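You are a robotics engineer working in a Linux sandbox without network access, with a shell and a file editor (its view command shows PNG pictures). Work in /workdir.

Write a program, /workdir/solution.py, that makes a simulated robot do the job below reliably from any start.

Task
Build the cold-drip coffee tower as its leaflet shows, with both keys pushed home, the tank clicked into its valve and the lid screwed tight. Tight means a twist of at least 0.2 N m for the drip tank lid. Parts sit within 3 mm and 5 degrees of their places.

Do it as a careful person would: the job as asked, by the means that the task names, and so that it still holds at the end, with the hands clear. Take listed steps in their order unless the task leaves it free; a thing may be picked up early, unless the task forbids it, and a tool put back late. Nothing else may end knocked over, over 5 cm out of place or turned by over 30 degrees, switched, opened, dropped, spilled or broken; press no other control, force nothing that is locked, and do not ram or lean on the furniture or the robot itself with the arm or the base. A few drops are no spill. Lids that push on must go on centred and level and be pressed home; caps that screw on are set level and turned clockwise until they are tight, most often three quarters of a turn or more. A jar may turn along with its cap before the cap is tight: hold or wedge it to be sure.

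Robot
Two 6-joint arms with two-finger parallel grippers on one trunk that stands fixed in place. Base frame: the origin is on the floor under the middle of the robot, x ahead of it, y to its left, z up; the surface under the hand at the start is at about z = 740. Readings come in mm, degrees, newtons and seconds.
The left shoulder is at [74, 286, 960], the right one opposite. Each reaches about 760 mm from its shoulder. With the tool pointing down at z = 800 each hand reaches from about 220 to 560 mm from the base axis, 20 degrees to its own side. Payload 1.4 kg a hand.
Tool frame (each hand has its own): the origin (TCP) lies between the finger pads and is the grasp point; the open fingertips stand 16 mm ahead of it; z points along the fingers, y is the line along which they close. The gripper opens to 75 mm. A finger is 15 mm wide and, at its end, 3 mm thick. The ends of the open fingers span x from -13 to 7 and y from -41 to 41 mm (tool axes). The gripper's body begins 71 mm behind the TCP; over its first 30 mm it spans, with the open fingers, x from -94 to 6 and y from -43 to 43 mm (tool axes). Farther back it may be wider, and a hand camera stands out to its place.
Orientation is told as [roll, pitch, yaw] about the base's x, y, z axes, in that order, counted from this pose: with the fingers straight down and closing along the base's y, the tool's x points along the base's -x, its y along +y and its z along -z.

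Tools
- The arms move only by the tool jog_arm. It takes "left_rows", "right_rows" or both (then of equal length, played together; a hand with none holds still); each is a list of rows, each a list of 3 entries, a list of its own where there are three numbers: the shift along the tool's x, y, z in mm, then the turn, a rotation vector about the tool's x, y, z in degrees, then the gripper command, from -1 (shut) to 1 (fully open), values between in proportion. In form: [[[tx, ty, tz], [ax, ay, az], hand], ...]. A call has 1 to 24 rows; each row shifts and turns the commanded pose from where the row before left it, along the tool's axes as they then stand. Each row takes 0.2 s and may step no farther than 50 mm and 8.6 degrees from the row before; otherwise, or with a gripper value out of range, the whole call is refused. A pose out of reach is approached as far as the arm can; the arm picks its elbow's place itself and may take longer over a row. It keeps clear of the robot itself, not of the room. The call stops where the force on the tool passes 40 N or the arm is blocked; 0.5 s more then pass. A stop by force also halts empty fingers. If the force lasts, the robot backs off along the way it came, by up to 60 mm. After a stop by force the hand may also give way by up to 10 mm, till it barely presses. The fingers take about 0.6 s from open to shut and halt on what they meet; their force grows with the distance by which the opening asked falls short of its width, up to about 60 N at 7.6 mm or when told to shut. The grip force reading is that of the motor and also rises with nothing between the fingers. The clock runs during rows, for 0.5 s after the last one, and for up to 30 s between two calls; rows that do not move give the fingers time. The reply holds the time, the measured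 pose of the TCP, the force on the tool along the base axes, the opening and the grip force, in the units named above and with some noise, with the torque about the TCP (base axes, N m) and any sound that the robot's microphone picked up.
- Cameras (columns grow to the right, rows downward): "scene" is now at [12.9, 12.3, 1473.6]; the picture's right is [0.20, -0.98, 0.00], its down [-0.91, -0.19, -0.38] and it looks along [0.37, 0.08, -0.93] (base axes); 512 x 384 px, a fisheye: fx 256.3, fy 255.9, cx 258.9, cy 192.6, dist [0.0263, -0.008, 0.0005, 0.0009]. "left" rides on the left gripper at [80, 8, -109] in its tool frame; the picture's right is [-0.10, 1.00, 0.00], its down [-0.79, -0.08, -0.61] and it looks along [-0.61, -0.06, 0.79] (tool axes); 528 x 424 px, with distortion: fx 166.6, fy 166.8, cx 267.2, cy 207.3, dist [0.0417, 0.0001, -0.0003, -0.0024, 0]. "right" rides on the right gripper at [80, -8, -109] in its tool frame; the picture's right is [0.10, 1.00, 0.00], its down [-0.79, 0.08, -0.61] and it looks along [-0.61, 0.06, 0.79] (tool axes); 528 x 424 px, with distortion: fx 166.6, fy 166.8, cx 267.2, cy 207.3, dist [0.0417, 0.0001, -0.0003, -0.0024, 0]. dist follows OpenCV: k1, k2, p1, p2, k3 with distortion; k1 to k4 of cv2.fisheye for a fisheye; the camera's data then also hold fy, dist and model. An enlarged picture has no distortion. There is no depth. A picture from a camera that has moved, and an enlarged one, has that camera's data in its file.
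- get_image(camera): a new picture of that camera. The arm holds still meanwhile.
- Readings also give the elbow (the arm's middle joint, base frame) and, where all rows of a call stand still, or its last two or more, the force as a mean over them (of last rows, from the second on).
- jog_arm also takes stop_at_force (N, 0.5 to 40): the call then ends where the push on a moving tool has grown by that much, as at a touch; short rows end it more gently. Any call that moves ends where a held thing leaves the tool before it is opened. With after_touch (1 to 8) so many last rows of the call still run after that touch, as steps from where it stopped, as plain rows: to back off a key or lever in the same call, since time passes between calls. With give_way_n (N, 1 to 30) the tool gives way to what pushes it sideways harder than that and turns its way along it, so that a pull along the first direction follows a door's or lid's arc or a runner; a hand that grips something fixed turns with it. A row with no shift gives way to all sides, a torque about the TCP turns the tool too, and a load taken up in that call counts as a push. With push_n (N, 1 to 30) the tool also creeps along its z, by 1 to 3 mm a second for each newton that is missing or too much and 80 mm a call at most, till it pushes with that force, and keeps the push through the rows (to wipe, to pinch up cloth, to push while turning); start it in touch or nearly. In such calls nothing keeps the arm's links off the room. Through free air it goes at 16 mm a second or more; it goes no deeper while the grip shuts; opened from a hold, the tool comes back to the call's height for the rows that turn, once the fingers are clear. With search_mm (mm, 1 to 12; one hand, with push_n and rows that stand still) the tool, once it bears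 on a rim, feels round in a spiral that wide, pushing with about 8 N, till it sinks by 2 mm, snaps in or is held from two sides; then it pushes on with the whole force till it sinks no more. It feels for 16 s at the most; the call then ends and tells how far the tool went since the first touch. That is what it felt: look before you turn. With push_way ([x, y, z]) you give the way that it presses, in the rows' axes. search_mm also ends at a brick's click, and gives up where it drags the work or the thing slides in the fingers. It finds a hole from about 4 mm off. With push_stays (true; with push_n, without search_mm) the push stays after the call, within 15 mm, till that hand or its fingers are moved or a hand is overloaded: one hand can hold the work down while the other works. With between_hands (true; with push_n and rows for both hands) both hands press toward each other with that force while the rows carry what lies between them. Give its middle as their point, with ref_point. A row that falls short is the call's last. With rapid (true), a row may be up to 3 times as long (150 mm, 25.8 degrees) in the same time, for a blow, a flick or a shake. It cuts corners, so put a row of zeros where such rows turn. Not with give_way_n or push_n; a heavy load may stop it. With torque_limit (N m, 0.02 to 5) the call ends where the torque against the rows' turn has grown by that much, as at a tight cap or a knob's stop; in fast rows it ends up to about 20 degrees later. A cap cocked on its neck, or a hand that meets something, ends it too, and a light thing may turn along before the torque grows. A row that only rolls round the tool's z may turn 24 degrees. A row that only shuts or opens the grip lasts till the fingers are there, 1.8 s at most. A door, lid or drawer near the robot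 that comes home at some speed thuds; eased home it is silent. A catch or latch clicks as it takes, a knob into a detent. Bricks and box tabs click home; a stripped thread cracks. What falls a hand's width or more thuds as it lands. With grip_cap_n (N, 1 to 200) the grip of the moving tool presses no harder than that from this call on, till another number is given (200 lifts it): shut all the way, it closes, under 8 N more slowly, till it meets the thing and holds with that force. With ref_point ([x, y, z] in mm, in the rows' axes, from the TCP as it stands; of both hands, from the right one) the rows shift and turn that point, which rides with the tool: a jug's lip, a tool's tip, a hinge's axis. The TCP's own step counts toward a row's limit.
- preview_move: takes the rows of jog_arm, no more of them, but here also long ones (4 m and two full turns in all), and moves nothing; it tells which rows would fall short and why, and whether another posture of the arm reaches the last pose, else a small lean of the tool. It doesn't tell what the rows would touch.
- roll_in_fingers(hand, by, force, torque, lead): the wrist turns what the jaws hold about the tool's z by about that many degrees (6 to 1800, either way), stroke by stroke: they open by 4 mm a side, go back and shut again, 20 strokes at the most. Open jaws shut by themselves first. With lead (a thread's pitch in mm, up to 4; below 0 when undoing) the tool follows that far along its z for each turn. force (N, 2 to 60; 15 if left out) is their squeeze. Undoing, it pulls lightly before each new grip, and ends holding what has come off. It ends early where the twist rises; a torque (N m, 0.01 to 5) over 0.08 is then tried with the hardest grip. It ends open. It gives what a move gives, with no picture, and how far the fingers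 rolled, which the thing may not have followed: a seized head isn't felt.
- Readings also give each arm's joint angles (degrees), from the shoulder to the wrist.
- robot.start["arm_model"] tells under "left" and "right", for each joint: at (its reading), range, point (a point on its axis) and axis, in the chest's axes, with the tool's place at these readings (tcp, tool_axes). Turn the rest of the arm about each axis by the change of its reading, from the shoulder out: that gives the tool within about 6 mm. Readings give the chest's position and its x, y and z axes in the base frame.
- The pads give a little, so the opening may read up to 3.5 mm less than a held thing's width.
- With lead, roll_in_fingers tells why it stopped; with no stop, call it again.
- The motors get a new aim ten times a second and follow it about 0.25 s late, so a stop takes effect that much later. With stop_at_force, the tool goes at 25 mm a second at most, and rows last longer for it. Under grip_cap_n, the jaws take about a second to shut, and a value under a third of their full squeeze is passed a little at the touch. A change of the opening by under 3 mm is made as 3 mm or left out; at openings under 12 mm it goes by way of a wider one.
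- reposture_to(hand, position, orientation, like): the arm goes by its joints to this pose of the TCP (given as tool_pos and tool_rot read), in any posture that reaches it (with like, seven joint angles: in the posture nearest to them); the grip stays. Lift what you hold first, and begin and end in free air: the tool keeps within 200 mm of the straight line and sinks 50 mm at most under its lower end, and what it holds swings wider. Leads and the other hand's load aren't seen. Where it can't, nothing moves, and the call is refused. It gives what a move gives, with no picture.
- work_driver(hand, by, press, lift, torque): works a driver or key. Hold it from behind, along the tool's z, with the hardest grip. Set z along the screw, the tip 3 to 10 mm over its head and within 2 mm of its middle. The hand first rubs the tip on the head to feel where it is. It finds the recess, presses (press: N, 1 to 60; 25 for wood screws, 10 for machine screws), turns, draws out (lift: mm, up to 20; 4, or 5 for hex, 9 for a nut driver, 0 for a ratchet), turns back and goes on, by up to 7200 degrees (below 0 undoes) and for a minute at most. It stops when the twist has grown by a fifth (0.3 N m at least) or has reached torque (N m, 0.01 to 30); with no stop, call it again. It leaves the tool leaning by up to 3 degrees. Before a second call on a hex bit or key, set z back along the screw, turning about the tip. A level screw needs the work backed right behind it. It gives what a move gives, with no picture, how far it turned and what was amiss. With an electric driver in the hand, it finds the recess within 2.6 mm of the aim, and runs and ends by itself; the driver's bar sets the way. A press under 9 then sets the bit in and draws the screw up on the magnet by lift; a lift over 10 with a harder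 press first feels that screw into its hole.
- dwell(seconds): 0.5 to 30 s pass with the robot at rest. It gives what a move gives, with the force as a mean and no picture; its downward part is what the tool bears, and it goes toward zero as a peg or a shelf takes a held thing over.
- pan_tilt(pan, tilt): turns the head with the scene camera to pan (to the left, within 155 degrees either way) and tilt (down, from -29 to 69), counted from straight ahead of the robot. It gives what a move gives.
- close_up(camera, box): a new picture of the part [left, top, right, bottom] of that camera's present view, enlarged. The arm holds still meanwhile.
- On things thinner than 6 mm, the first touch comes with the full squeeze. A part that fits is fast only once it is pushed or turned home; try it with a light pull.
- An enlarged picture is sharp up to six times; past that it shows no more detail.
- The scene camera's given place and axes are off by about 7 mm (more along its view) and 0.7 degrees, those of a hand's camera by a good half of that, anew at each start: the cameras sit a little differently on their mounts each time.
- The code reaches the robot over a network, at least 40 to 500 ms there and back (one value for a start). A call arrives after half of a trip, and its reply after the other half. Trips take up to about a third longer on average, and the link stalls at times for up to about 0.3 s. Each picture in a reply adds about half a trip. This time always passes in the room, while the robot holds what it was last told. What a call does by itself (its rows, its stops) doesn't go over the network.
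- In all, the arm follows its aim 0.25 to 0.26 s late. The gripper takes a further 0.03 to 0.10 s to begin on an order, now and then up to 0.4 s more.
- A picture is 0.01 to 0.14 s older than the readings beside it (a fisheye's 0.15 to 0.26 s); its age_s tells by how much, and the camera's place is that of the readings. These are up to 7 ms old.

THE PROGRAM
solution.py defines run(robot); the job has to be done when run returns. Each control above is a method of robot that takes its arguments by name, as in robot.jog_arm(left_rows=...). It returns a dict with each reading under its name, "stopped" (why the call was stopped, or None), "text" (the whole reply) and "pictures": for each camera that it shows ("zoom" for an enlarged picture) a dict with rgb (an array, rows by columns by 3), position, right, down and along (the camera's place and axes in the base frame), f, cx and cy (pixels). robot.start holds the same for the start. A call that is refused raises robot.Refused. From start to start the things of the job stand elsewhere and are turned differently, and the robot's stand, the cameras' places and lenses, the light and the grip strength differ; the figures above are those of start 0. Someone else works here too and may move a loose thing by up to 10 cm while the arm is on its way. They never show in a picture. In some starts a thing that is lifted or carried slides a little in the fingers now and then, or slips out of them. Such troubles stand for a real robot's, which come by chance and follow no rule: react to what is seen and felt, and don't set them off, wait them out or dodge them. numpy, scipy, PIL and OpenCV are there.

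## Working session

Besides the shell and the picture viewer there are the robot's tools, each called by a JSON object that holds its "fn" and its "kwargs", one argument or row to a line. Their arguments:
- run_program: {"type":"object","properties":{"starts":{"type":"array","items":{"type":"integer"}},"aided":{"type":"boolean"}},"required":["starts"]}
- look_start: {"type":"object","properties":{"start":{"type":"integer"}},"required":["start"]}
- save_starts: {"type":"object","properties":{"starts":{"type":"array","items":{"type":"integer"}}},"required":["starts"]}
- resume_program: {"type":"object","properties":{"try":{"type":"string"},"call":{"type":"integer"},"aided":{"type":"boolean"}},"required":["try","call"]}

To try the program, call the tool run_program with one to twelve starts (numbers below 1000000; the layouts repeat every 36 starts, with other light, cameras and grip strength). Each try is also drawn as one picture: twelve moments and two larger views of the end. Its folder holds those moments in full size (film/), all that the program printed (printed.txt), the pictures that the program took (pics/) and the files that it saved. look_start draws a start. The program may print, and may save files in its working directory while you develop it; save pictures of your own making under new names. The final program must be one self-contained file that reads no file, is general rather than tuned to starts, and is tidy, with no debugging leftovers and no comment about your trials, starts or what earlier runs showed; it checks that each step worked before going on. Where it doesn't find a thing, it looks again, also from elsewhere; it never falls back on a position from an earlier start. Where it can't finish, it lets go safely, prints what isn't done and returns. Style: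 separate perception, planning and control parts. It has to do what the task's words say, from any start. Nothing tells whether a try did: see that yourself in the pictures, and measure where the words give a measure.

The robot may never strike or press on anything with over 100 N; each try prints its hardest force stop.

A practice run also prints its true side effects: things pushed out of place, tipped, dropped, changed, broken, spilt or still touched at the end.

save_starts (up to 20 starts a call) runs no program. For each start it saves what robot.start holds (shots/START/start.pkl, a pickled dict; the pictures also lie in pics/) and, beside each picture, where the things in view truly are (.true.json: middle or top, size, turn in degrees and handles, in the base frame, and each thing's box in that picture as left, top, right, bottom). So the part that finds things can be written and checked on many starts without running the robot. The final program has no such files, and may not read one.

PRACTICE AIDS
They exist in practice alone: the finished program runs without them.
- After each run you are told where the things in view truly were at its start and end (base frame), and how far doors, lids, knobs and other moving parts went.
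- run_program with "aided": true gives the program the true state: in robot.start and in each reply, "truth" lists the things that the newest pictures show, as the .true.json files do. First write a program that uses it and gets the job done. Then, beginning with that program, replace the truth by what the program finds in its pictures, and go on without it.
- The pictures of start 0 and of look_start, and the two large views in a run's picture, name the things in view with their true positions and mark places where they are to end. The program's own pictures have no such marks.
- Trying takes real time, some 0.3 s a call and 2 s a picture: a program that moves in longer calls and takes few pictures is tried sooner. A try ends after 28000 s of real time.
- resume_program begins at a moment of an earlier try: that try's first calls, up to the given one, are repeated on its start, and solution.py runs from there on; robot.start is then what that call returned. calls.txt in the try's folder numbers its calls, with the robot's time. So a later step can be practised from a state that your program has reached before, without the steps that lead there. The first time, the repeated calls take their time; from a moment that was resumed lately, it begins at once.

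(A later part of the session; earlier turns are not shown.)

```bash
cd /workdir && cat src/55_grasps.py
```

```text
# =============================================================================
# Planning: grasps
# =============================================================================

class Grasp:
    """A pose of the tool in a part's axes, the width that it closes on, and how poor a hold it gives."""

    def __init__(self, pose, width, cost=0.0):
        self.pose, self.width, self.cost, self.spare = pose, width, cost, OPEN
        self.hand = np.vstack([at(shape.corners) for at, shape in hand_pieces(1, Pose(), width)])

    def opening(self, spare):
        return min(OPEN, self.width + min(spare, self.spare))


def pinch(centre, closing, approach, width, bite, cost):
    """The grasp that has the point centre between the fingers, so far ahead of the TCP."""
    R = np.c_[np.cross(closing, approach), closing, approach]
    return Grasp(Pose(np.asarray(centre, float) - R[:, 2] * bite, R), width, cost + 0.12 * max(bite, 0))


def tip_pinch(floor, closing, down, lean, width, cost, spare=OPEN):
    """A grasp that leans about its closing axis, with the fingertips just short of the point floor."""
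    grasp = pinch(floor, closing, rot(closing * lean) @ down, width, 0, cost + min(1.0, (lean / 40) ** 2))
    tips = grasp.pose(FINGERS[0].corners[FINGERS[0].corners[:, 2] > 0] * (1, 0, 1))
    deepest = tips[np.argsort(-tips @ down)[:4]].mean(0)
    grasp.spare = spare
    grasp.pose.p += floor - deepest - down * ((tips @ down).max() - deepest @ down + 0.3)
    return grasp


def round_grasps(width, heights, best_tilt=20):
    tilts = [-45, -30, -15, 0, 15, 30, 45, 54, 62, 70, 80, 90, 105, 120, 135, 150, 180, -150, -135, -105, -90, -75]
    return [pinch(Z * height, Y, ry(-tilt) @ -Z, width, bite, 0.3 * rank + min(2.0, (wrap(tilt - best_tilt) / 70) ** 2))
            for rank, height in enumerate(heights) for tilt in tilts for bite in (0, 5, 9)]


def upright_grasps():
    grasps = []
    for sign, lean, height in itertools.product((1, -1), (0, 15, -15, 30, -30), (70, 100, 138, 155, 175, 200, 225)):
        cost = abs(height - 120) / 60
        grasps.append(tip_pinch(np.array([0, 6, height]), sign * X, Y, lean, 56 if height < 121 else 36, cost + 2))
        if height > 121:
            grasps.append(tip_pinch(np.array([0, 13, height]), sign * X, Y, lean, 36, cost))
    for sign, lean, height in itertools.product((1, -1), (0, 30, 45, 60), (70, 100, 150, 190)):
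        grasps.append(pinch((0, 0, height), sign * Y, ry(lean) @ X, 12, 0, abs(height - 100) / 60))
    return grasps


def shelf_grasps(width):
    grasps = [tip_pinch(X * place, Y, -Z, lean, width, 1 + abs(place) / 35)
              for place in (0, 25, -25, 50, -50, 72, -72) for lean in (0, 15, -15, 30, -30, 42, -42)]
    grasps += [tip_pinch(Z - X * place, Y, -Z, -lean, width, place / 35) for place in (22, 35, 50, 65) for lean in (60, 75, 88)]
    for sign, slant in itertools.product((1, -1), (0, 20, -20, 40, -40)):
        grasps += [pinch((place, 13 - width / 2, 5), sign * Z, rz(slant) @ Y, 10, 0, abs(slant) / 60 + abs(place) / 50)
                   for place in (0, 20, -20)]
        grasps.append(pinch((84, 0, 5), sign * Z, rz(slant) @ -X, 10, 0, 2.5))
    return grasps


def slot_grasps():
    """Grasps of a shelf with one finger in a slot and the other on the end beyond it."""
    return [tip_pinch(np.array([77.2, 0, 1.5]), sign * X, -Z, -lean, 25.5, 5, spare=8)
            for sign in (1, -1) for lean in (15, 30, 42, 52)]


def key_grasps():
    grasps = []
    for sign, lean in itertools.product((1, -1), (-30, -15, 0, 15, 30, 42, 52, 65, 80)):
        ahead = 4 * sind(lean)
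        grasps.append(tip_pinch(np.array([14, -sign * ahead, 9.2]), sign * X, -Z, -lean, 14, 1.5))
        grasps.append(tip_pinch(np.array([14 + sign * ahead, 0, 3]), sign * Y, -Z, -lean, 16, 0))
    for sign, side, lean in itertools.product((1, -1), (1, -1), (0, 30)):
        grasps.append(tip_pinch(np.array([14, 8 * side, 11]), sign * Z, side * Y, -lean, 22, 2))
    return grasps


def usable(kind, grasps):
    """Those grasps in which only the pads meet the part."""
    def clear(grasp):
        pieces = hand_pieces(1, grasp.pose, grasp.width + 6)
        return all(gap_between(*piece, Pose(), SHAPES[kind], 7) > needed for piece, needed in zip(pieces, (6, 0.4, 0.4)))

    return [grasp for grasp in grasps if clear(grasp)] + (slot_grasps() if kind == 'narrow shelf' else [])


GRASPS = {kind: usable(kind, grasps) for kind, grasps in {
    'carafe': round_grasps(58, [38]), 'funnel': round_grasps(48, [13.5]), 'chamber': round_grasps(52, [62, 72]),
    'filter': round_grasps(7.8, [68], 45), 'spreader': round_grasps(56, [12.5]), 'valve': round_grasps(32, [37]),
    'tank': round_grasps(58, [45, 58], 90), 'lid': round_grasps(58, [7.5, 9.5], 0), 'upright': upright_grasps(),
    'wide shelf': shelf_grasps(58), 'narrow shelf': shelf_grasps(44), 'key': key_grasps()}.items()}


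# =============================================================================
# Planning: getting a part into a hand that can use it
# =============================================================================

class Hold:
    """An arm holding a part at some pose; away is the direction in which the open hand comes and goes."""

    def __init__(self, arm, grasp, pose, cost):
        self.arm, self.grasp, self.pose, self.cost = arm, grasp, pose, cost
        self.tool = pose @ grasp.pose
        self.away, self.opening, self.seat = -self.tool.R[:, 2], grasp.opening(20), None


def tight_cost(gap):
    return max(0.0, 9 - gap) / 3


class Site:
    """A place where a part is taken or set down, and the best hold there for each arm and grasp.

    carry lists the shifts from that place through which the part must be free to go.
    """

    STANDOFF, LEAST_GAP = 55.0, 1.5

    def __init__(self, scene, part, pose, carry, spares=(20, 12, 7), seat=None):
        self.part, self.carry, self.spares, self.seat = part, carry, spares, seat
        self.poses = [pose @ turn for turn in symmetries(part.name)]
        moving = scene.carried(part) + [body for arm in scene.arms for body in arm.bodies()]
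        self.spaces = {arm: Space(scene, arm, moving, enough=10.0) for arm in scene.arms}
        self.reached, self.checked = {}, {}

    def reachable(self, arm, grasp):
        """The holds that the arm's joints allow, cheapest first."""
        if (arm, grasp) not in self.reached:
            holds = []
            for pose in self.poses:
                tool = pose @ grasp.pose
                if tool.R[2, 2] < 0.35 and tool.p[2] + (grasp.hand @ tool.R[2]).min() > TABLE - 1:
                    q = arm.solve(tool)
                    if joint_room(q) > 3:
                        holds.append(Hold(arm, grasp, pose, posture_cost(q)))
            self.reached[arm, grasp] = sorted(holds, key=lambda h: h.cost)
        return self.reached[arm, grasp]

    def bound(self, arm, grasp):
        return min((hold.cost for hold in self.reachable(arm, grasp)), default=math.inf)

    def hold(self, arm, grasp):
        """The cheapest hold that is free of everything, or None."""
        if (arm, grasp) not in self.checked:
            best = None
            for hold in self.reachable(arm, grasp):
                if best is not None and best.cost <= hold.cost + 0.2:
                    break
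                hold = Hold(arm, grasp, hold.pose, hold.cost)
                if self.check(hold) and (best is None or hold.cost < best.cost):
                    best = hold
            self.checked[arm, grasp] = best
        return self.checked[arm, grasp]

    def check(self, hold):
        """Whether there is room for a hold; settles its opening, its way in and its cost."""
        space, hold.seat = self.spaces[hold.arm], self.seat
        gap = space.gap_along([hold.tool.shifted(shift) for shift in [0 * Z] + self.carry], hold.grasp.width)
        if gap < self.LEAST_GAP:
            return False
        options = []
        for rank, spare in enumerate(self.spares):
            opening = hold.grasp.opening(spare)
            for away in (-hold.tool.R[:, 2], unit(Z - hold.tool.R[:, 2]), Z):
                if abs(away @ hold.tool.R[:, 1]) < 0.05 and away @ hold.tool.R[:, 2] < -0.3:
                    way = [hold.tool.shifted(away * self.STANDOFF * share) for share in (0, 1, 0.3, 0.6)]
                    room = min(gap, space.gap_along(way, opening))
                    if room >= self.LEAST_GAP:
                        options.append((tight_cost(room) + 0.7 * rank, opening, away))
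                        break
            if options and options[-1][0] < 0.7 * (rank + 1) + tight_cost(gap):
                break
        if options:
            cost, hold.opening, hold.away = min(options, key=lambda o: o[0])
            hold.cost += cost
        return bool(options)


def table_site(scene, part, pose):
    return Site(scene, part, pose, [Z * 15, Z * 35])


def seat_site(scene, part, seat):
    place, back = scene.base.world() @ seat.pose, -scene.base.world().R @ seat.way
    carry = np.linspace(seat.depth + 20 - seat.short, 0, 2 + int(seat.depth / 40), endpoint=False)
    return Site(scene, part, place.shifted(back * seat.short), [back * d for d in carry], (12, 7, 4), seat)


class Purpose:
    """What a part is fetched for: the sites where it may go, and the arms and grasps that will do."""

    def __init__(self, sites, arms, grasps):
        self.sites, self.arms, self.grasps = sites, arms, grasps

    def bound(self, arm, grasp):
        return min((site.bound(arm, grasp) for site in self.sites), default=0.0) + grasp.cost

    def hold(self, arm, grasp):
        """The best hold at any of the sites, or None."""
        holds = [site.hold(arm, grasp) for site in self.sites] if self.sites else [Hold(arm, grasp, Pose(), 0.0)]
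        return min((h for h in holds if h is not None and arm in self.arms), key=lambda h: h.cost, default=None)

    def ways(self, site=None, enough=1):
        """The cheapest (cost, arm, grasp) that will do, and that can take the part from a site if one is given."""
        bounds = [(self.bound(arm, grasp), arm, grasp) for arm in self.arms for grasp in self.grasps]
        bounds = [(cost + (site.bound(arm, grasp) if site else 0), arm, grasp)
                  for cost, arm, grasp in bounds if cost < math.inf]
        found = []
        for bound, arm, grasp in sorted(bounds, key=lambda b: b[0]):
            if bound == math.inf or len(found) >= enough and bound > found[enough - 1][0] - 0.2:
                break
            first = site.hold(arm, grasp) if site else Hold(arm, grasp, Pose(), 0.0)
            last = first and self.hold(arm, grasp)
            if last:
                found = sorted(found + [(first.cost + last.cost + grasp.cost, arm, grasp)], key=lambda f: f[0])
        return found[:enough]


class Meeting:
    """Finds where one arm can hold a part out for the other hand to work on."""

    def __init__(self, scene, part, holder):
        self.scene, self.part, self.holder, self.guest = scene, part, holder, scene.other(holder)
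        self.moving = scene.carried(part) + [body for arm in scene.arms for body in arm.bodies()]
        random = np.random.default_rng(1)
        self.offers = []
        for roll, pitch, yaw, *place in random.uniform((-180, -110, -110, 300, -200, 820),
                                                       (180, 5, 50, 520, 200, 1020), (2500, 6)):
            tool = Pose(place, tool_axes(0, pitch, yaw * holder.side) @ rz(roll))
            q = holder.solve(tool)
            if joint_room(q) > 8 and q[1] > -15:
                self.offers.append((posture_cost(q) + (tool.p[2] - 820) / 120, q, tool))

    def hands_gap(self, grasp, poses, opening):
        """The gap between the holder's hand and the guest's at these poses (in the part's axes)."""
        gap = 10.0
        for pose, own in itertools.product(poses, hand_pieces(self.holder.side, grasp.pose, grasp.opening(12))):
            for piece in hand_pieces(self.guest.side, pose, opening) if gap > 0 else ():
                gap = gap_between(*own, *piece, gap)
        return gap

    def arrange(self, grasp, poses, opening, preference=lambda pose: 0.0):
        """The best (cost, holder's angles) at which the guest can go through these poses, or None."""
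        options, in_tool = [], grasp.pose.inv()
        for cost, q, tool in self.offers:
            pose = tool @ in_tool
            cost += preference(pose)
            for step in poses:
                angles = self.guest.solve(pose @ step) if cost < math.inf else None
                cost = cost + posture_cost(angles) / len(poses) if joint_room(angles) > 5 else math.inf
            if cost < math.inf:
                options.append((cost, q, pose))
        alone = Space(self.scene, self.holder, self.moving, enough=21.0)
        load = [(in_tool @ self.part.world().inv() @ p.world(), p.shape) for p in self.scene.carried(self.part)]
        for cost, q, pose in sorted(options, key=lambda o: o[0])[:60]:
            leaving = [backed(pose @ grasp.pose, Site.STANDOFF)]
            if alone.gap(q, grasp.width, load) > 20 and alone.gap_along(leaving, grasp.opening(12)) > 12:
                beside = Space(self.scene, self.guest, self.moving, arm_pieces(self.holder, q, 0)[3:], 16.0)
                if beside.gap_along([pose @ step for step in poses], opening) > 15:
                    return cost, q
        return None


class Planner:
    """Plans how a part gets into a hand that can use it: straight off the table, by a handover or by a stopover.

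    Holders, below, are lists of (cost, arm, grasp).
    """

    def __init__(self, scene, part, purpose):
        self.scene, self.part, self.purpose = scene, part, purpose
        self.changes = (self.handover, self.stopover)[::1 if COLOURS[part.name] == 'wood' else -1]

    def pick(self):
        """The best hold with which to take the part off the table."""
        if not self.purpose.ways():
            raise Trouble('no hand can bring the %s to its place' % self.part.name)
        site = table_site(self.scene, self.part, self.part.world())
        for _, arm, grasp in self.purpose.ways(site):
            return site.hold(arm, grasp)
        holders = Purpose([], [a for a in self.scene.arms if a.held is None], GRASPS[self.part.name]).ways(site, 30)
        if not holders:
            raise Trouble('the %s is out of reach' % self.part.name)
        for change in self.changes:
            found = change(holders)
            if found:
                return site.hold(*found[0][1:])
        return site.hold(*holders[0][1:])

    def handover(self, holders):
        """The holder, its angles for the handover and the taker's grasp, or None."""
        options = []
        for taker in self.purpose.arms:
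            givers = [holder for holder in holders if holder[1] is not taker]
            if taker.held is not None or not givers:
                continue
            meeting = Meeting(self.scene, self.part, givers[0][1])
            for cost, _, wanted in Purpose(self.purpose.sites, [taker], self.purpose.grasps).ways(enough=12):
                for turn in symmetries(self.part.name)[::3 if self.part.shape.round else 1]:
                    take = Grasp(turn @ wanted.pose, wanted.width, wanted.cost)
                    options += [(cost + giver[0], meeting, giver, take) for giver in givers]
        best, tried = None, 0
        for cost, meeting, giver, take in sorted(options, key=lambda o: o[0])[:1500]:
            if tried > 40 or best and (tried > 12 or cost + 3 > best[0]):
                break
            grasp, opening = giver[2], take.opening(20)
            poses = [backed(take.pose, distance) for distance in (0, Site.STANDOFF, 25)]
            leaving = [grasp.pose @ backed(grasp.pose, d).inv() @ take.pose for d in (25, Site.STANDOFF)]
            gap = meeting.hands_gap(grasp, poses + leaving, opening)
            if gap > 5:
                tried += 1
                found = meeting.arrange(grasp, poses[:2], opening)
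                if found and (best is None or cost + tight_cost(gap) + found[0] < best[0]):
                    best = (cost + tight_cost(gap) + found[0], giver, found[1], take)
        return best and best[1:]

    def stopover(self, holders, onward=True):
        """The holder and its hold for setting the part down where it can be taken for its purpose, or None."""
        ways = self.purpose.ways(enough=16) if onward else []
        best, tried = None, 0
        for cost, pose in self.bare_places()[:150]:
            if tried > (6 if best else 25):
                break
            site = table_site(self.scene, self.part, pose)
            hopes = [[h for h in group if site.reachable(*h[1:])] for group in (ways, holders)]
            if hopes[1] and (hopes[0] or not onward):
                tried += 1
                take = next((h for h in hopes[0] if site.hold(*h[1:])), None)
                put = next((h for h in hopes[1] if site.hold(*h[1:])), None) if take or not onward else None
                if put:
                    cost += sum(h[0] + site.hold(*h[1:]).cost for h in (take, put) if h)
                    if best is None or cost < best[0]:
                        best = (cost, put, site.hold(*put[1:]))
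        return best and best[1:]

    def bare_places(self):
        """(cost, pose) for the part on bare table before the robot, the roomier first."""
        part = self.part
        others = [(p.world(), p.shape) for p in self.scene.parts if p not in self.scene.carried(part)]
        rest, places = RESTS[part.name][0], []
        turns = [0] if part.shape.round and rest is STANDING else range(0, 360 if part.name in ('key', 'tank') else 180, 45)
        for x, y, yaw in itertools.product(range(230, 560, 30), range(-270, 271, 30), turns):
            pose = resting(part.shape, rz(yaw) @ rest, x, y)
            points = pose(part.shape.cloud[::4])
            room = self.scene.clutter.free_table(points)
            for at, shape in others:
                if room > 15 and norm(at(shape.middle) - points.mean(0)) < shape.radius + part.shape.radius + 60:
                    room = min(room, shape.distance(at.local(points)).min())
            if room > 15:
                places.append((max(0.0, 60 - room) / 15 + math.hypot(x - 330, y) / 150, pose))
        return sorted(places, key=lambda p: p[0])
```

```bash
cd /workdir && cat src/60_driver.py src/70_hands.py; cat dev/dv.py dev/truth.py dev/layouts.py dev/tplan.py
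```

```text
# =============================================================================
# Control: moving the arms
# =============================================================================

class Driver:
    """Moves the arms, and keeps the scene's arms up to date with the readings.

    An arm's aim is the pose that its motors are told; the soft arm trails it, and presses when it lies beyond a touch.
    """

    STIFFNESS = 0.6

    def __init__(self, robot, scene):
        self.robot, self.scene = robot, scene
        self.note(robot.start)
        self.aim = {arm: arm.reading for arm in scene.arms}
        self.asked = {arm: OPEN for arm in scene.arms}

    def note(self, reply):
        self.reply = reply
        for arm in self.scene.arms:
            arm.note(Pose(reply[arm.name + '_tool_pos'], tool_axes(*reply[arm.name + '_tool_rot'])),
                     reply[arm.name + '_opening'])

    def play(self, arm, aims, **options):
        """Runs through these aims, one a row; says whether it got to the end."""
        poses = [self.aim[arm]]
        for aim in aims:
            step, last = poses[-1].step_to(aim), poses[-1]
            count = math.ceil(max(norm(step[:3]) / 48, norm(step[3:]) / 8.3, 1))
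            poses += [last.toward(aim, (k + 1) / count) for k in range(count)]
        steps = [a.step_to(b).tolist() for a, b in zip(poses, poses[1:])]
        calls = math.ceil(len(steps) / 24)
        for part in np.array_split(np.arange(len(steps)), calls):
            rows = [[steps[k][:3], steps[k][3:], 2 * self.asked[arm] / OPEN - 1] for k in part]
            self.note(self.robot.jog_arm(**{arm.name + '_rows': rows}, **options))
            self.aim[arm] = poses[part[-1] + 1]
            if self.reply['stopped'] or 'out of reach' in self.reply['text']:
                self.aim[arm] = arm.reading
                return False
        return True

    def aim_for(self, arm, pose):
        """The aim that truly brings the tool to a pose."""
        q = arm.solve(pose)
        if joint_room(q) < 0:
            raise Trouble('a pose is out of reach')
        return arm.forward(q)

    def travel(self, arm, goal, opening=None):
        """Goes round everything to these joint angles."""
        arm.untrim()
        widest = arm.opening if opening is None else max(opening, arm.opening)
        if opening is not None:
            self.asked[arm] = opening
        router = Router(self.scene, arm, widest)
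        steps = router.steps(router.route(arm.q, goal))
        if not self.play(arm, [arm.forward(q) for q in steps + [goal]]):
            raise Trouble('the %s arm was stopped on its way' % arm.name)

    def travel_to(self, arm, pose, opening=None):
        arm.untrim()
        q = arm.solve(pose)
        if joint_room(q) < 2:
            raise Trouble('a pose is out of reach')
        self.travel(arm, q, opening)

    def park(self, arm):
        """Takes an arm out of the way and out of the head camera's view."""
        q = arm.inverse(Pose((170, 560 * arm.side, 980), tool_axes(0, 0, 60 * arm.side)))
        if np.abs(q - arm.q).max() > 4:
            self.travel(arm, q, None if arm.held else OPEN)

    def glide(self, arm, pose, pace=8.0):
        """Goes straight to a pose, by so many mm a row."""
        return self.glide_aim(arm, self.aim_for(arm, pose), pace)

    def glide_aim(self, arm, aim, pace):
        start = self.aim[arm]
        step = start.step_to(aim)
        count = math.ceil(max(norm(step[:3]) / pace, 3 * norm(step[3:]) / pace, 1))
        return self.play(arm, [start.toward(aim, (k + 1) / count) for k in range(count)] + [aim])

    def push(self, arm, shift, pace=2.0):
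        """Shifts the aim from where it is."""
        return self.glide_aim(arm, self.aim[arm].shifted(shift), pace)

    def relax(self, arm):
        """Stops pressing."""
        self.glide_aim(arm, arm.reading, 4.0)

    def settle(self, arm, pose, point=(0, 0, 0), within=0.5, loose=None, rounds=6):
        """Works against the joints' friction till a point of the tool is where it is in a pose; tells what is left.

        Along the direction loose, three times as much is let pass. The wrist sticks and jumps, so it is left alone if it can be.
        """
        goal = arm.solve(pose)
        for turn in range(rounds + 1):
            miss = pose(point) - arm.tool.pose(point)
            left = norm(miss if loose is None else miss - loose * (loose @ miss) * 2 / 3)
            wrist = np.where(np.abs(goal - arm.q) > 0.6, 0.6 * (goal - arm.q), 0.0) * (0, 0, 0, 1, 1, 1)
            if turn == rounds or left < within and (turn > 1 or not wrist.any()):
                return left
            slopes = np.array([arm.place(arm.q + d)(point) - arm.place(arm.q)(point) for d in 0.1 * np.eye(6)]).T / 0.1
            change = wrist + np.r_[np.linalg.lstsq(slopes[:, :3], 0.7 * miss - slopes @ wrist, rcond=0.05)[0], 0, 0, 0]
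            aim = arm.forward(arm.inverse(self.aim[arm], stretch=True) + np.clip(change, -1.5, 1.5))
            self.play(arm, [aim, aim])

    def wiggle(self, arm, way, size, turns=2, twist=0.0, about=None):
        """Circles the aim round the direction way, wider and then narrower again, and twists it to and fro."""
        start, across = self.aim[arm], turn_onto(Z, way)
        about, aims = start.p if about is None else about, []
        for k in range(1, 8 * turns + 1):
            swell = math.sin(math.pi * k / (8 * turns)) ** 0.5
            turned = start.turned(rot(way * twist * swell * sind(100 * k)), about)
            aims.append(turned.shifted(across @ rz(45 * k) @ X * size * swell))
        return self.play(arm, aims + [start])

    def open(self, arm, opening):
        self.asked[arm] = opening
        self.play(arm, [self.aim[arm]] * 3)

    def shut(self, arm, force):
        self.asked[arm] = 0.0
        self.play(arm, [self.aim[arm]] * 6, grip_cap_n=force)


# =============================================================================
# Control: handling parts
# =============================================================================

SQUEEZE = {'wood': 60, 'glass': 30, 'black': 35, 'steel': 30, 'red': 30, 'pale': 40, 'brass': 30}


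class Hands:
    """Takes parts, passes them on and sets them down."""

    def __init__(self, scene, eyes, driver):
        self.scene, self.eyes, self.driver = scene, eyes, driver

    @staticmethod
    def grasp_of(arm):
        """The grasp that a hand truly has."""
        return Grasp(arm.held.pose.inv(), arm.opening + 1.2)

    def fetch(self, part, purpose):
        """Gets a part into a hand that can use it, and gives the hold for its purpose."""
        for _ in range(6):
            planner = Planner(self.scene, part, purpose)
            arm = next((a for a in self.scene.arms if a.held is part), None)
            if arm is None:
                self.pick(part, planner.pick())
                continue
            grasp = self.grasp_of(arm)
            hold = purpose.hold(arm, grasp) if purpose.accepts(grasp) else None
            if hold:
                return hold
            self.change_hold(part, planner, [(0.0, arm, grasp)])
        raise Trouble('the %s could not be got hold of rightly' % part.name)

    def change_hold(self, part, planner, holders):
        for change in planner.changes:
            found = change(holders)
            if found and change == planner.handover:
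                return self.hand_over(part, holders[0][1], *found[1:])
            if found:
                return self.set_down(part, found[1])
        found = planner.stopover(holders, onward=False)
        if not found:
            raise Trouble('there is no room to set the %s down' % part.name)
        return self.set_down(part, found[1])

    def pick(self, part, hold):
        arm, driver = hold.arm, self.driver
        if self.scene.other(arm).held is None:
            driver.park(self.scene.other(arm))
        part.put(hold.pose)
        driver.travel_to(arm, hold.tool.shifted(hold.away * Site.STANDOFF), hold.opening)
        if not self.eyes.sight(arm, part):
            raise Trouble('the %s is not where it was' % part.name)
        self.close_in(arm, part, hold.grasp, hold.away)
        driver.glide(arm, arm.tool.pose.shifted(Z * 35), 6.0)
        self.confirm(arm)

    def close_in(self, arm, part, grasp, away):
        """Brings an open hand that is before a part into a grasp, and shuts it."""
        driver, tool = self.driver, part.world() @ grasp.pose
        driver.glide(arm, tool.shifted(away * 30), 14.0)
        driver.glide(arm, tool.shifted(away * 2), 6.0)
        driver.settle(arm, tool, Z * 10, within=0.9, rounds=3)
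        driver.shut(arm, SQUEEZE[COLOURS[part.name]])
        if not -4.5 < arm.opening - grasp.width < 2:
            driver.open(arm, grasp.opening(12))
            driver.glide(arm, tool.shifted(away * Site.STANDOFF))
            raise Trouble('the fingers missed the %s' % part.name)
        off = arm.tool.pose.local(tool.p) * (1, 0, 1)
        arm.held, part.parent, part.pose = part, arm.grip, Pose(off) @ grasp.pose.inv()

    def confirm(self, arm):
        """Makes sure that a hand still has its part, and finds how it lies in the fingers."""
        if arm.opening < 3:
            part, arm.held = arm.held, None
            part.attach(None)
            raise Trouble('the %s slipped out' % part.name)
        if self.eyes.check_grip(arm) < 0.5:
            self.eyes.check_grip(arm, loosely=3.0)

    def let_go(self, arm, opening, away, parent=None):
        part, arm.held = arm.held, None
        part.attach(parent)
        self.driver.open(arm, opening)
        self.driver.glide(arm, arm.tool.pose.shifted(away * Site.STANDOFF), 6.0)

    def set_down(self, part, hold):
        arm, driver = hold.arm, self.driver
        driver.travel_to(arm, hold.tool.shifted(Z * 35))
        self.confirm(arm)
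        tool = hold.pose @ part.pose.inv()
        driver.glide(arm, tool.shifted(Z * 6), 6.0)
        driver.glide(arm, tool.shifted(Z * -6), 2.0)
        driver.relax(arm)
        self.let_go(arm, hold.opening, hold.away)
        self.eyes.lay_down(part, RESTS[part.name][0], 0.0)

    def hand_over(self, part, giver, angles, take):
        taker, driver = self.scene.other(giver), self.driver
        driver.park(taker)
        driver.travel(giver, angles)
        self.confirm(giver)
        driver.travel_to(taker, backed(part.world() @ take.pose, Site.STANDOFF), take.opening(20))
        self.eyes.gauge(giver, [], part.world()(take.pose.p), 75, taker)
        opening = self.grasp_of(giver).opening(12)
        self.close_in(taker, part, take, -(part.world() @ take.pose).R[:, 2])
        giver.held = None
        driver.open(giver, opening)
        driver.glide(giver, backed(giver.tool.pose, Site.STANDOFF), 8.0)
        self.confirm(taker)
        driver.park(giver)
# development helpers
import glob,pickle,sys,time,json,os
from PIL import Image, ImageDraw
def src(*names):
    return ''.join(open(f).read() for f in sorted(glob.glob('/workdir/src/*.py')) if not names or os.path.basename(f)[:2] in names)
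def load(n): return pickle.load(open(glob.glob(f'/workdir/runs/{n}*/log.pkl')[0],'rb'))
def campose(p):
    import numpy as np
    R=np.c_[p['right'],p['down'],p['along']];u,_,v=np.linalg.svd(R);return p['position'],u@v
def draw(fit,view,s=1.5,flip=False):
    import numpy as np, cv2
    im=cv2.resize(view.rgb,None,fx=s,fy=s,interpolation=cv2.INTER_CUBIC)
    fit.collect()
    for v,b,P,T,K in fit.sets:
        if v is not view: continue
        px,n,_=fit.linearise(v,b,P,T);o,c=v.edge_offsets(px,n,K,2)
        for q,oo,cc in zip(px,o,c):
            cv2.circle(im,tuple(int(x) for x in np.round(((q+0.5)*s-0.5)*16)),16,(0,255,0) if abs(oo)<1.3 and cc>0.4 else (255,0,0),-1,cv2.LINE_AA,4)
    return im[::-1,::-1] if flip else im
def sheet(ims,cols,out='/tmp/m.png'):
    w=max(i.shape[1] for i in ims);h=max(i.shape[0] for i in ims)
    M=Image.new('RGB',(w*cols,h*((len(ims)+cols-1)//cols)))
    for k,i in enumerate(ims): M.paste(Image.fromarray(i),(k%cols*w,k//cols*h))
    M.save(out)
import re,json,glob,pickle
NAMES={'coffee tower base':'base','coffee carafe':'carafe','carafe funnel':'funnel','stepped upright':'upright','wide shelf':'wide shelf','grounds chamber':'chamber','mesh filter':'filter','drip spreader':'spreader','narrow shelf':'narrow shelf','tusk key':'key','drip valve':'valve','drip tank':'tank','drip tank lid':'lid'}
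def truth_of(L):
    T=[]
    for l in L:
        for t in l.get('truth') or []:
            if t['name'] in NAMES and not any(u['name']==t['name'] and abs(u['centre'][0]-t['centre'][0])+abs(u['centre'][1]-t['centre'][1])<5 for u in T): T.append(t)
    return T
def surveys():
    for f in sorted(glob.glob('/workdir/runs/01[04]_start*/log.pkl')):
        L=pickle.load(open(f,'rb'));yield int(re.findall(r'start(\d+)',f)[0]),[l for l in L if l['tag']=='survey'],truth_of(L[:9])
# caches the found layouts of the surveyed starts for offline planner tests
import sys;sys.path.insert(0,'/workdir/dev')
from dv import *
from truth import *
exec(src('00','10','20','30','35','40','45'))
ORDER=['base','upright','upright','wide shelf','narrow shelf','spreader','valve','lid','funnel','filter','tank','carafe','chamber','key','key']
out={};ims=[]
for st,L,T in surveys():
    m=TableMap([View(l['pic'],Frame(Pose(*campose(l['pic'])))) for l in L]);taken=np.zeros_like(m.covered);bl=[];parts=[]
    for k in ORDER:
        w,p=m.find(k,RESTS[k][:1],taken,bl)
        b=Frame(p,shape=SHAPES[k],name=k);taken|=m.silhouette(b);bl.append(b)
        c=p(SHAPES[k].middle);yaw=azimuth((p.R@RESTS[k][0].T)[:,0]);r=resting(SHAPES[k],rz(yaw)@RESTS[k][0]).shifted(Z*(8 if k in('upright','wide shelf') else 0))
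        h=r(SHAPES[k].middle)[2];c=m.eye+(c-m.eye)*(h-m.eye[2])/(c[2]-m.eye[2]);r=r.shifted([c[0],c[1],0])
        parts.append((k,r.p,r.R))
    c=Clutter(m,bl);im=m.rgb.copy()
    for (h,d),col in zip(c.layers,((0,255,0),(255,255,0),(255,128,0),(255,0,0))): im[d==0]=im[d==0]//2+np.array(col)//2
    ims.append(cv2.resize(im,None,fx=.3,fy=.3,interpolation=cv2.INTER_AREA))
    out[st]=(parts,[(h,d.astype(np.float16)) for h,d in c.layers],c.off_table.astype(np.float16))
pickle.dump(out,open('/tmp/layouts.pkl','wb'));sheet(ims,3)
import sys;sys.path.insert(0,'/workdir/dev')
from dv import *
t0=time.time();exec(src('00','10','20','30','35','40','45','50','55'));print('load %.1f'%(time.time()-t0),{k:len(v) for k,v in GRASPS.items()})
np.set_printoptions(precision=0,suppress=True,linewidth=200)
D=pickle.load(open('/tmp/layouts.pkl','rb'))
def scene_of(st):
    parts,layers,off=D[st];s=Scene();s.parts=[Frame(Pose(p,R),shape=SHAPES[k],name=k) for k,p,R in parts];s.base=s.parts[0]
    c=Clutter.__new__(Clutter);c.layers=[(h,d.astype(np.float32)) for h,d in layers];c.off_table=off.astype(np.float32);s.clutter=c
    for a in s.arms: a.note(Pose([170,560*a.side,980],tool_axes(0,0,60*a.side)),75)
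    return s
def tilt(h): return '%s t%.0f w%.0f@%s c%.1f'%(h.arm.name[0],angle_between(h.tool.R[:,2],-Z),h.grasp.width,h.grasp.pose.p,h.cost)
if __name__=='__main__':
  for st in ([int(a) for a in sys.argv[1:]] or D):
    s=scene_of(st);print('== start',st,s.base.pose.p,round(azimuth(s.base.pose.R[:,0])))
    for step in tower_seats():
        for _ in step:
            t=time.time();part=s.loose(step[0].kind)[-1];log=[]
            grasps=GRASPS[part.name]
            if part.name=='tank': grasps=[g for g in grasps if abs(g.pose.R[2,2])<0.3]
            pur=Purpose([seat_site(s,part,x) for x in step if x.part is None],s.arms,grasps);end=None;P=Planner(s,part,pur)
            try:
              for n in range(3):
                h=P.pick();log.append('pick '+tilt(h));arm,g=h.arm,h.grasp
                end=pur.hold(arm,g) if g in grasps else None
                if end: break
                for ch in P.changes:
                    r=ch([(0,arm,g)])
                    if r: break
                if not r: ch=P.stopover;r=ch([(0,arm,g)],False)
                if not r: log.append('STUCK');break
                if ch==P.handover: log.append('hand %s'%arm.place(r[1]).p);end=pur.hold(s.other(arm),r[2]);break
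                log.append('put %s'%r[1].pose.p[:2]);part.pose=r[1].pose
            except Trouble as e: log.append('TROUBLE '+str(e)+str(part.pose.p))
            seat=end.seat if end else [x for x in step if x.part is None][0]
            print('  %-12s %4.1fs'%(part.name,time.time()-t),' | '.join(log),'->',tilt(end) if end else 'FAIL',flush=True)
            seat.part=part;part.parent=s.base;part.pose=seat.pose
```

View /workdir/start0/pics/000_scene.png

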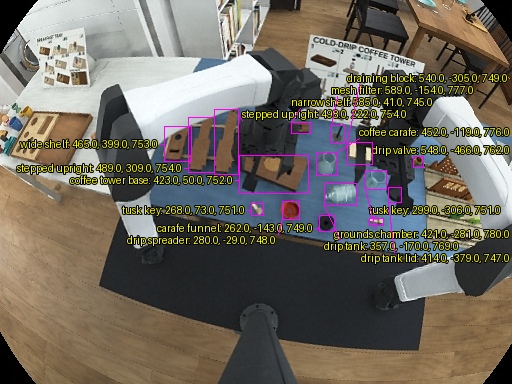

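```bash
cd /workdir && ls; ls runs/015_start0 runs/015_start0/film | head -40; cat dev/ex8.py; cat dev/exlib.py; head -30 runs/015_start0/calls.txt
```

```text
__pycache__
dev
pics
runs
shots
solution.py
src
start0
runs/015_start0:
calls.txt
film
film.png
pics
printed.txt
solution.py
watchdog.txt

runs/015_start0/film:
00_0s.png
01_12s.png
02_27s.png
03_40s.png
04_53s.png
05_66s.png
06_82s.png
07_95s.png
08_108s.png
09_121s.png
10_145s.png
11_164s.png
def run(robot):
    e=Ex(robot);rng=np.random.default_rng(0)
    e.joint('right',[170,-560,980],from_rpy([0,0,-60]))
    h='left'
    def err(p,R):
        a,B=e.pose(h);return np.r_[a-p,rotvec(B@R.T)]
    def qerr(p,R): return ik(h,*e.pose(h))-ik(h,p,R)
    for p,R in (([400,100,930],from_rpy([0,-40,-30])),([430,50,950],from_rpy([0,-88,-80]))):
        p=np.array(p,float);e.joint(h,p,R);print('arrive',err(p,R),qerr(p,R))
        for k in range(4):
            e.take(robot.dwell(seconds=1));print(' dwell',err(p,R),qerr(p,R),e.r[h+'_wrist_force'])
        for k in range(3):
            t=p+rng.uniform(-4,4,3);e.line(h,t,R);print('step',err(t,R),qerr(t,R))
            for j in range(4):
                q=ik(h,*e.cmd[h])-0.8*qerr(t,R);e.play(h,[fk(h,q)]*2);print('   corr',err(t,R),qerr(t,R),'cmd',q-ik(h,t,R))
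        for amp in (0.4,0.8):
          for k in range(3):
            t=p+rng.uniform(-4,4,3);q=ik(h,t,R)
            e.play(h,[fk(h,q+amp*a*np.array([.5,.5,.5,1.5,1.5,1.5])) for a in (0,1,-.9,.8,-.7,.6,-.5,.4,-.3,.2,-.1,0,0)]);print('dither',amp,err(t,R),qerr(t,R))
        e.line(h,p+[0,0,20],R);e.line(h,p+[0,0,20],R)
        for k in range(6):
            t=p+[0,0,20-4*(k+1)];e.line(h,t,R,step=1);print('down',err(t,R),qerr(t,R),e.r[h+'_wrist_force'])
    c=np.array(e.truth['coffee tower base'][0]['centre']);R=from_rpy([0,-20,-30]);p=np.array([c[0],c[1]+85,800.])
    e.joint(h,p+[0,0,60],R);e.grip(h,0);e.line(h,p,R,step=10)
    for k in range(14):
        t=p-[0,0,3*(k+1)];r=e.line(h,t,R,step=1.5);print('press',t[2],e.pose(h)[0],err(t,R),e.r[h+'_wrist_force'],e.r[h+'_torque'])
        if r['stopped']: break
    e.line(h,p,R)
    r=e.line(h,p-[0,0,40],R,step=2,stop_at_force=6);print('touch',e.pose(h)[0],r['text'])
    e.line(h,p,R);print('back',err(p,R))
    e.line(h,p-[0,0,15],R);r=e.play(h,[e.cmd[h]]*8,push_n=6,push_way=list(map(float,R.T@[0,0,-1])));print('push',e.pose(h)[0],r['text'])
    e.cmd[h]=e.pose(h);e.line(h,p,R);e.take(robot.dwell(seconds=1));print('back',err(p,R))
    e.line(h,p-[0,0,15],R);r=e.play(h,[e.cmd[h]]*8,push_n=8,search_mm=3,push_way=list(map(float,R.T@[0,0,-1])));print('search',e.pose(h)[0],r['text'])
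    e.cmd[h]=e.pose(h);e.line(h,p,R);e.take(robot.dwell(seconds=1));print('back',err(p,R))
import time, pickle, cv2
np.set_printoptions(precision=2,suppress=True,linewidth=200)
CAMP={'left':np.array([80,8,-109.]),'right':np.array([80,-8,-109.])}
def project_raw(pic,P):
    d=np.asarray(P,float)-pic['position']
    x,y,z=d@pic['right'],d@pic['down'],d@pic['along']
    k=pic['dist']
    if pic['model']=='fisheye':
        r=np.hypot(x,y);th=np.arctan2(r,z);s=th*(1+k[0]*th**2+k[1]*th**4+k[2]*th**6+k[3]*th**8)/np.maximum(r,1e-9)
        a,b=x*s,y*s
    else:
        x,y=x/z,y/z;r2=x*x+y*y;s=1+k[0]*r2+k[1]*r2*r2+k[4]*r2**3
        a=x*s+2*k[2]*x*y+k[3]*(r2+2*x*x);b=y*s+k[2]*(r2+2*y*y)+2*k[3]*x*y
    return np.stack([pic['f']*a+pic['cx'],pic['fy']*b+pic['cy']],-1)
class Ex:
    def __init__(s,robot):
        s.robot=robot;s.r=robot.start;s.cmd={h:s.pose(h) for h in SIDE};s.g={h:1.0 for h in SIDE};s.log=[]
        s.truth={}
        s.take(robot.start)
    def take(s,r):
        if 'left_tool_pos' in r: s.r=r
        for t in r.get('truth',[]):
            s.truth.setdefault(t['name'],[])
            if not any(np.allclose(t['centre'],u['centre'],atol=3) for u in s.truth[t['name']]): s.truth[t['name']].append(t)
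        return r
    def pose(s,h): return np.array(s.r[h+'_tool_pos']),from_rpy(s.r[h+'_tool_rot'])
    def play(s,h,poses,**kw):
        rows=[];p0,R0=s.cmd[h]
        for p,R in poses:
            rows.append([list(map(float,R0.T@(p-p0))),list(map(float,rotvec(R0.T@R))),float(s.g[h])]);p0,R0=p,R
        for i in range(0,len(rows),24):
            r=s.take(s.robot.jog_arm(**{h+'_rows':rows[i:i+24]},**kw))
            if r['stopped'] or 'out of reach' in r['text']:
                print('STOP',r['stopped'],[x for x in r['text'].split('\n') if 'reach' in x]);s.cmd[h]=s.pose(h);return r
        s.cmd[h]=(p0,R0);return r
    def line(s,h,p,R=None,step=30,**kw):
        p0,R0=s.cmd[h];R=R0 if R is None else R;p=np.asarray(p,float);v=rotvec(R0.T@R)
        n=int(max(1,np.ceil(np.linalg.norm(p-p0)/step),np.ceil(np.linalg.norm(v)/7)))
        return s.play(h,[(p0+(p-p0)*k/n,R0@rot(v*k/n)) for k in range(1,n+1)],**kw)
    def joint(s,h,p,R):
        q0=ik(h,*s.cmd[h]);q1=ik(h,p,R)
        assert margin(h,p,R)>0,(p,q1)
        n=1
        while True:
            ps=[fk(h,q0+(q1-q0)*k/n) for k in range(n+1)]
            if all(np.linalg.norm(a[0]-b[0])<40 and np.linalg.norm(rotvec(a[1].T@b[1]))<8 for a,b in zip(ps,ps[1:])): break
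            n+=1
        return s.play(h,ps[1:])
    def grip(s,h,w,**kw):
        s.g[h]=w/37.5-1;return s.play(h,[s.cmd[h]],**kw)
    def shot(s,cam,tag=''):
        r=s.take(s.robot.get_image(camera=cam));p=r['pictures'][cam];s.last=getattr(s,'last',{});s.last[cam]=p
        s.log.append(dict(cam=cam,tag=tag,pic=p,raw=True,r={k:v for k,v in s.r.items() if k!='pictures'},truth=r.get('truth')));return p
    def zoom(s,cam,P,rad,tag=''):
        p=s.last[cam];P=np.asarray(P,float)
        uv=project_raw(p,P+rad*np.array([p['right'],-p['right'],p['down'],-p['down']]))
        c=uv.mean(0);w=max(np.ptp(uv,axis=0).max()/2,20);H,W=p['rgb'].shape[:2]
        box=[max(0,c[0]-w),max(0,c[1]-w),min(W,c[0]+w),min(H,c[1]+w)]
        r=s.take(s.robot.close_up(camera=cam,box=[int(b) for b in box]));z=r['pictures']['zoom']
        s.log.append(dict(cam=cam,tag=tag,pic=z,raw=False,box=[int(b) for b in box],r={k:v for k,v in s.r.items() if k!='pictures'},truth=r.get('truth')));return z
    def save(s): pickle.dump(s.log,open('log.pkl','wb'))
def view_pose(h,T,dist,az,el,off=20):
    """camera looks toward azimuth az, el degrees below horizontal; target off degrees from the axis toward tool z"""
    d=rz(az)@ry(el)@[1,0,0]
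    R=rz(az)@ry(-(90-el)+37.6-off)@DOWN
    return np.asarray(T,float)-dist*d-R@CAMP[h],R
1 3.0 s jog_arm
2 5.1 s jog_arm
3 6.7 s dwell
4 8.4 s dwell
5 10.0 s dwell
6 11.7 s dwell
7 12.7 s jog_arm
8 13.7 s jog_arm
9 14.8 s jog_arm
10 15.8 s jog_arm
11 16.9 s jog_arm
12 17.8 s jog_arm
13 18.9 s jog_arm
14 19.9 s jog_arm
15 21.0 s jog_arm
16 22.0 s jog_arm
17 22.9 s jog_arm
18 24.0 s jog_arm
19 25.0 s jog_arm
20 26.1 s jog_arm
21 27.2 s jog_arm
22 30.4 s jog_arm
23 33.7 s jog_arm
24 37.0 s jog_arm
25 40.2 s jog_arm
26 43.5 s jog_arm
27 46.8 s jog_arm
28 47.6 s jog_arm
29 48.5 s jog_arm
30 50.0 s jog_arm
```

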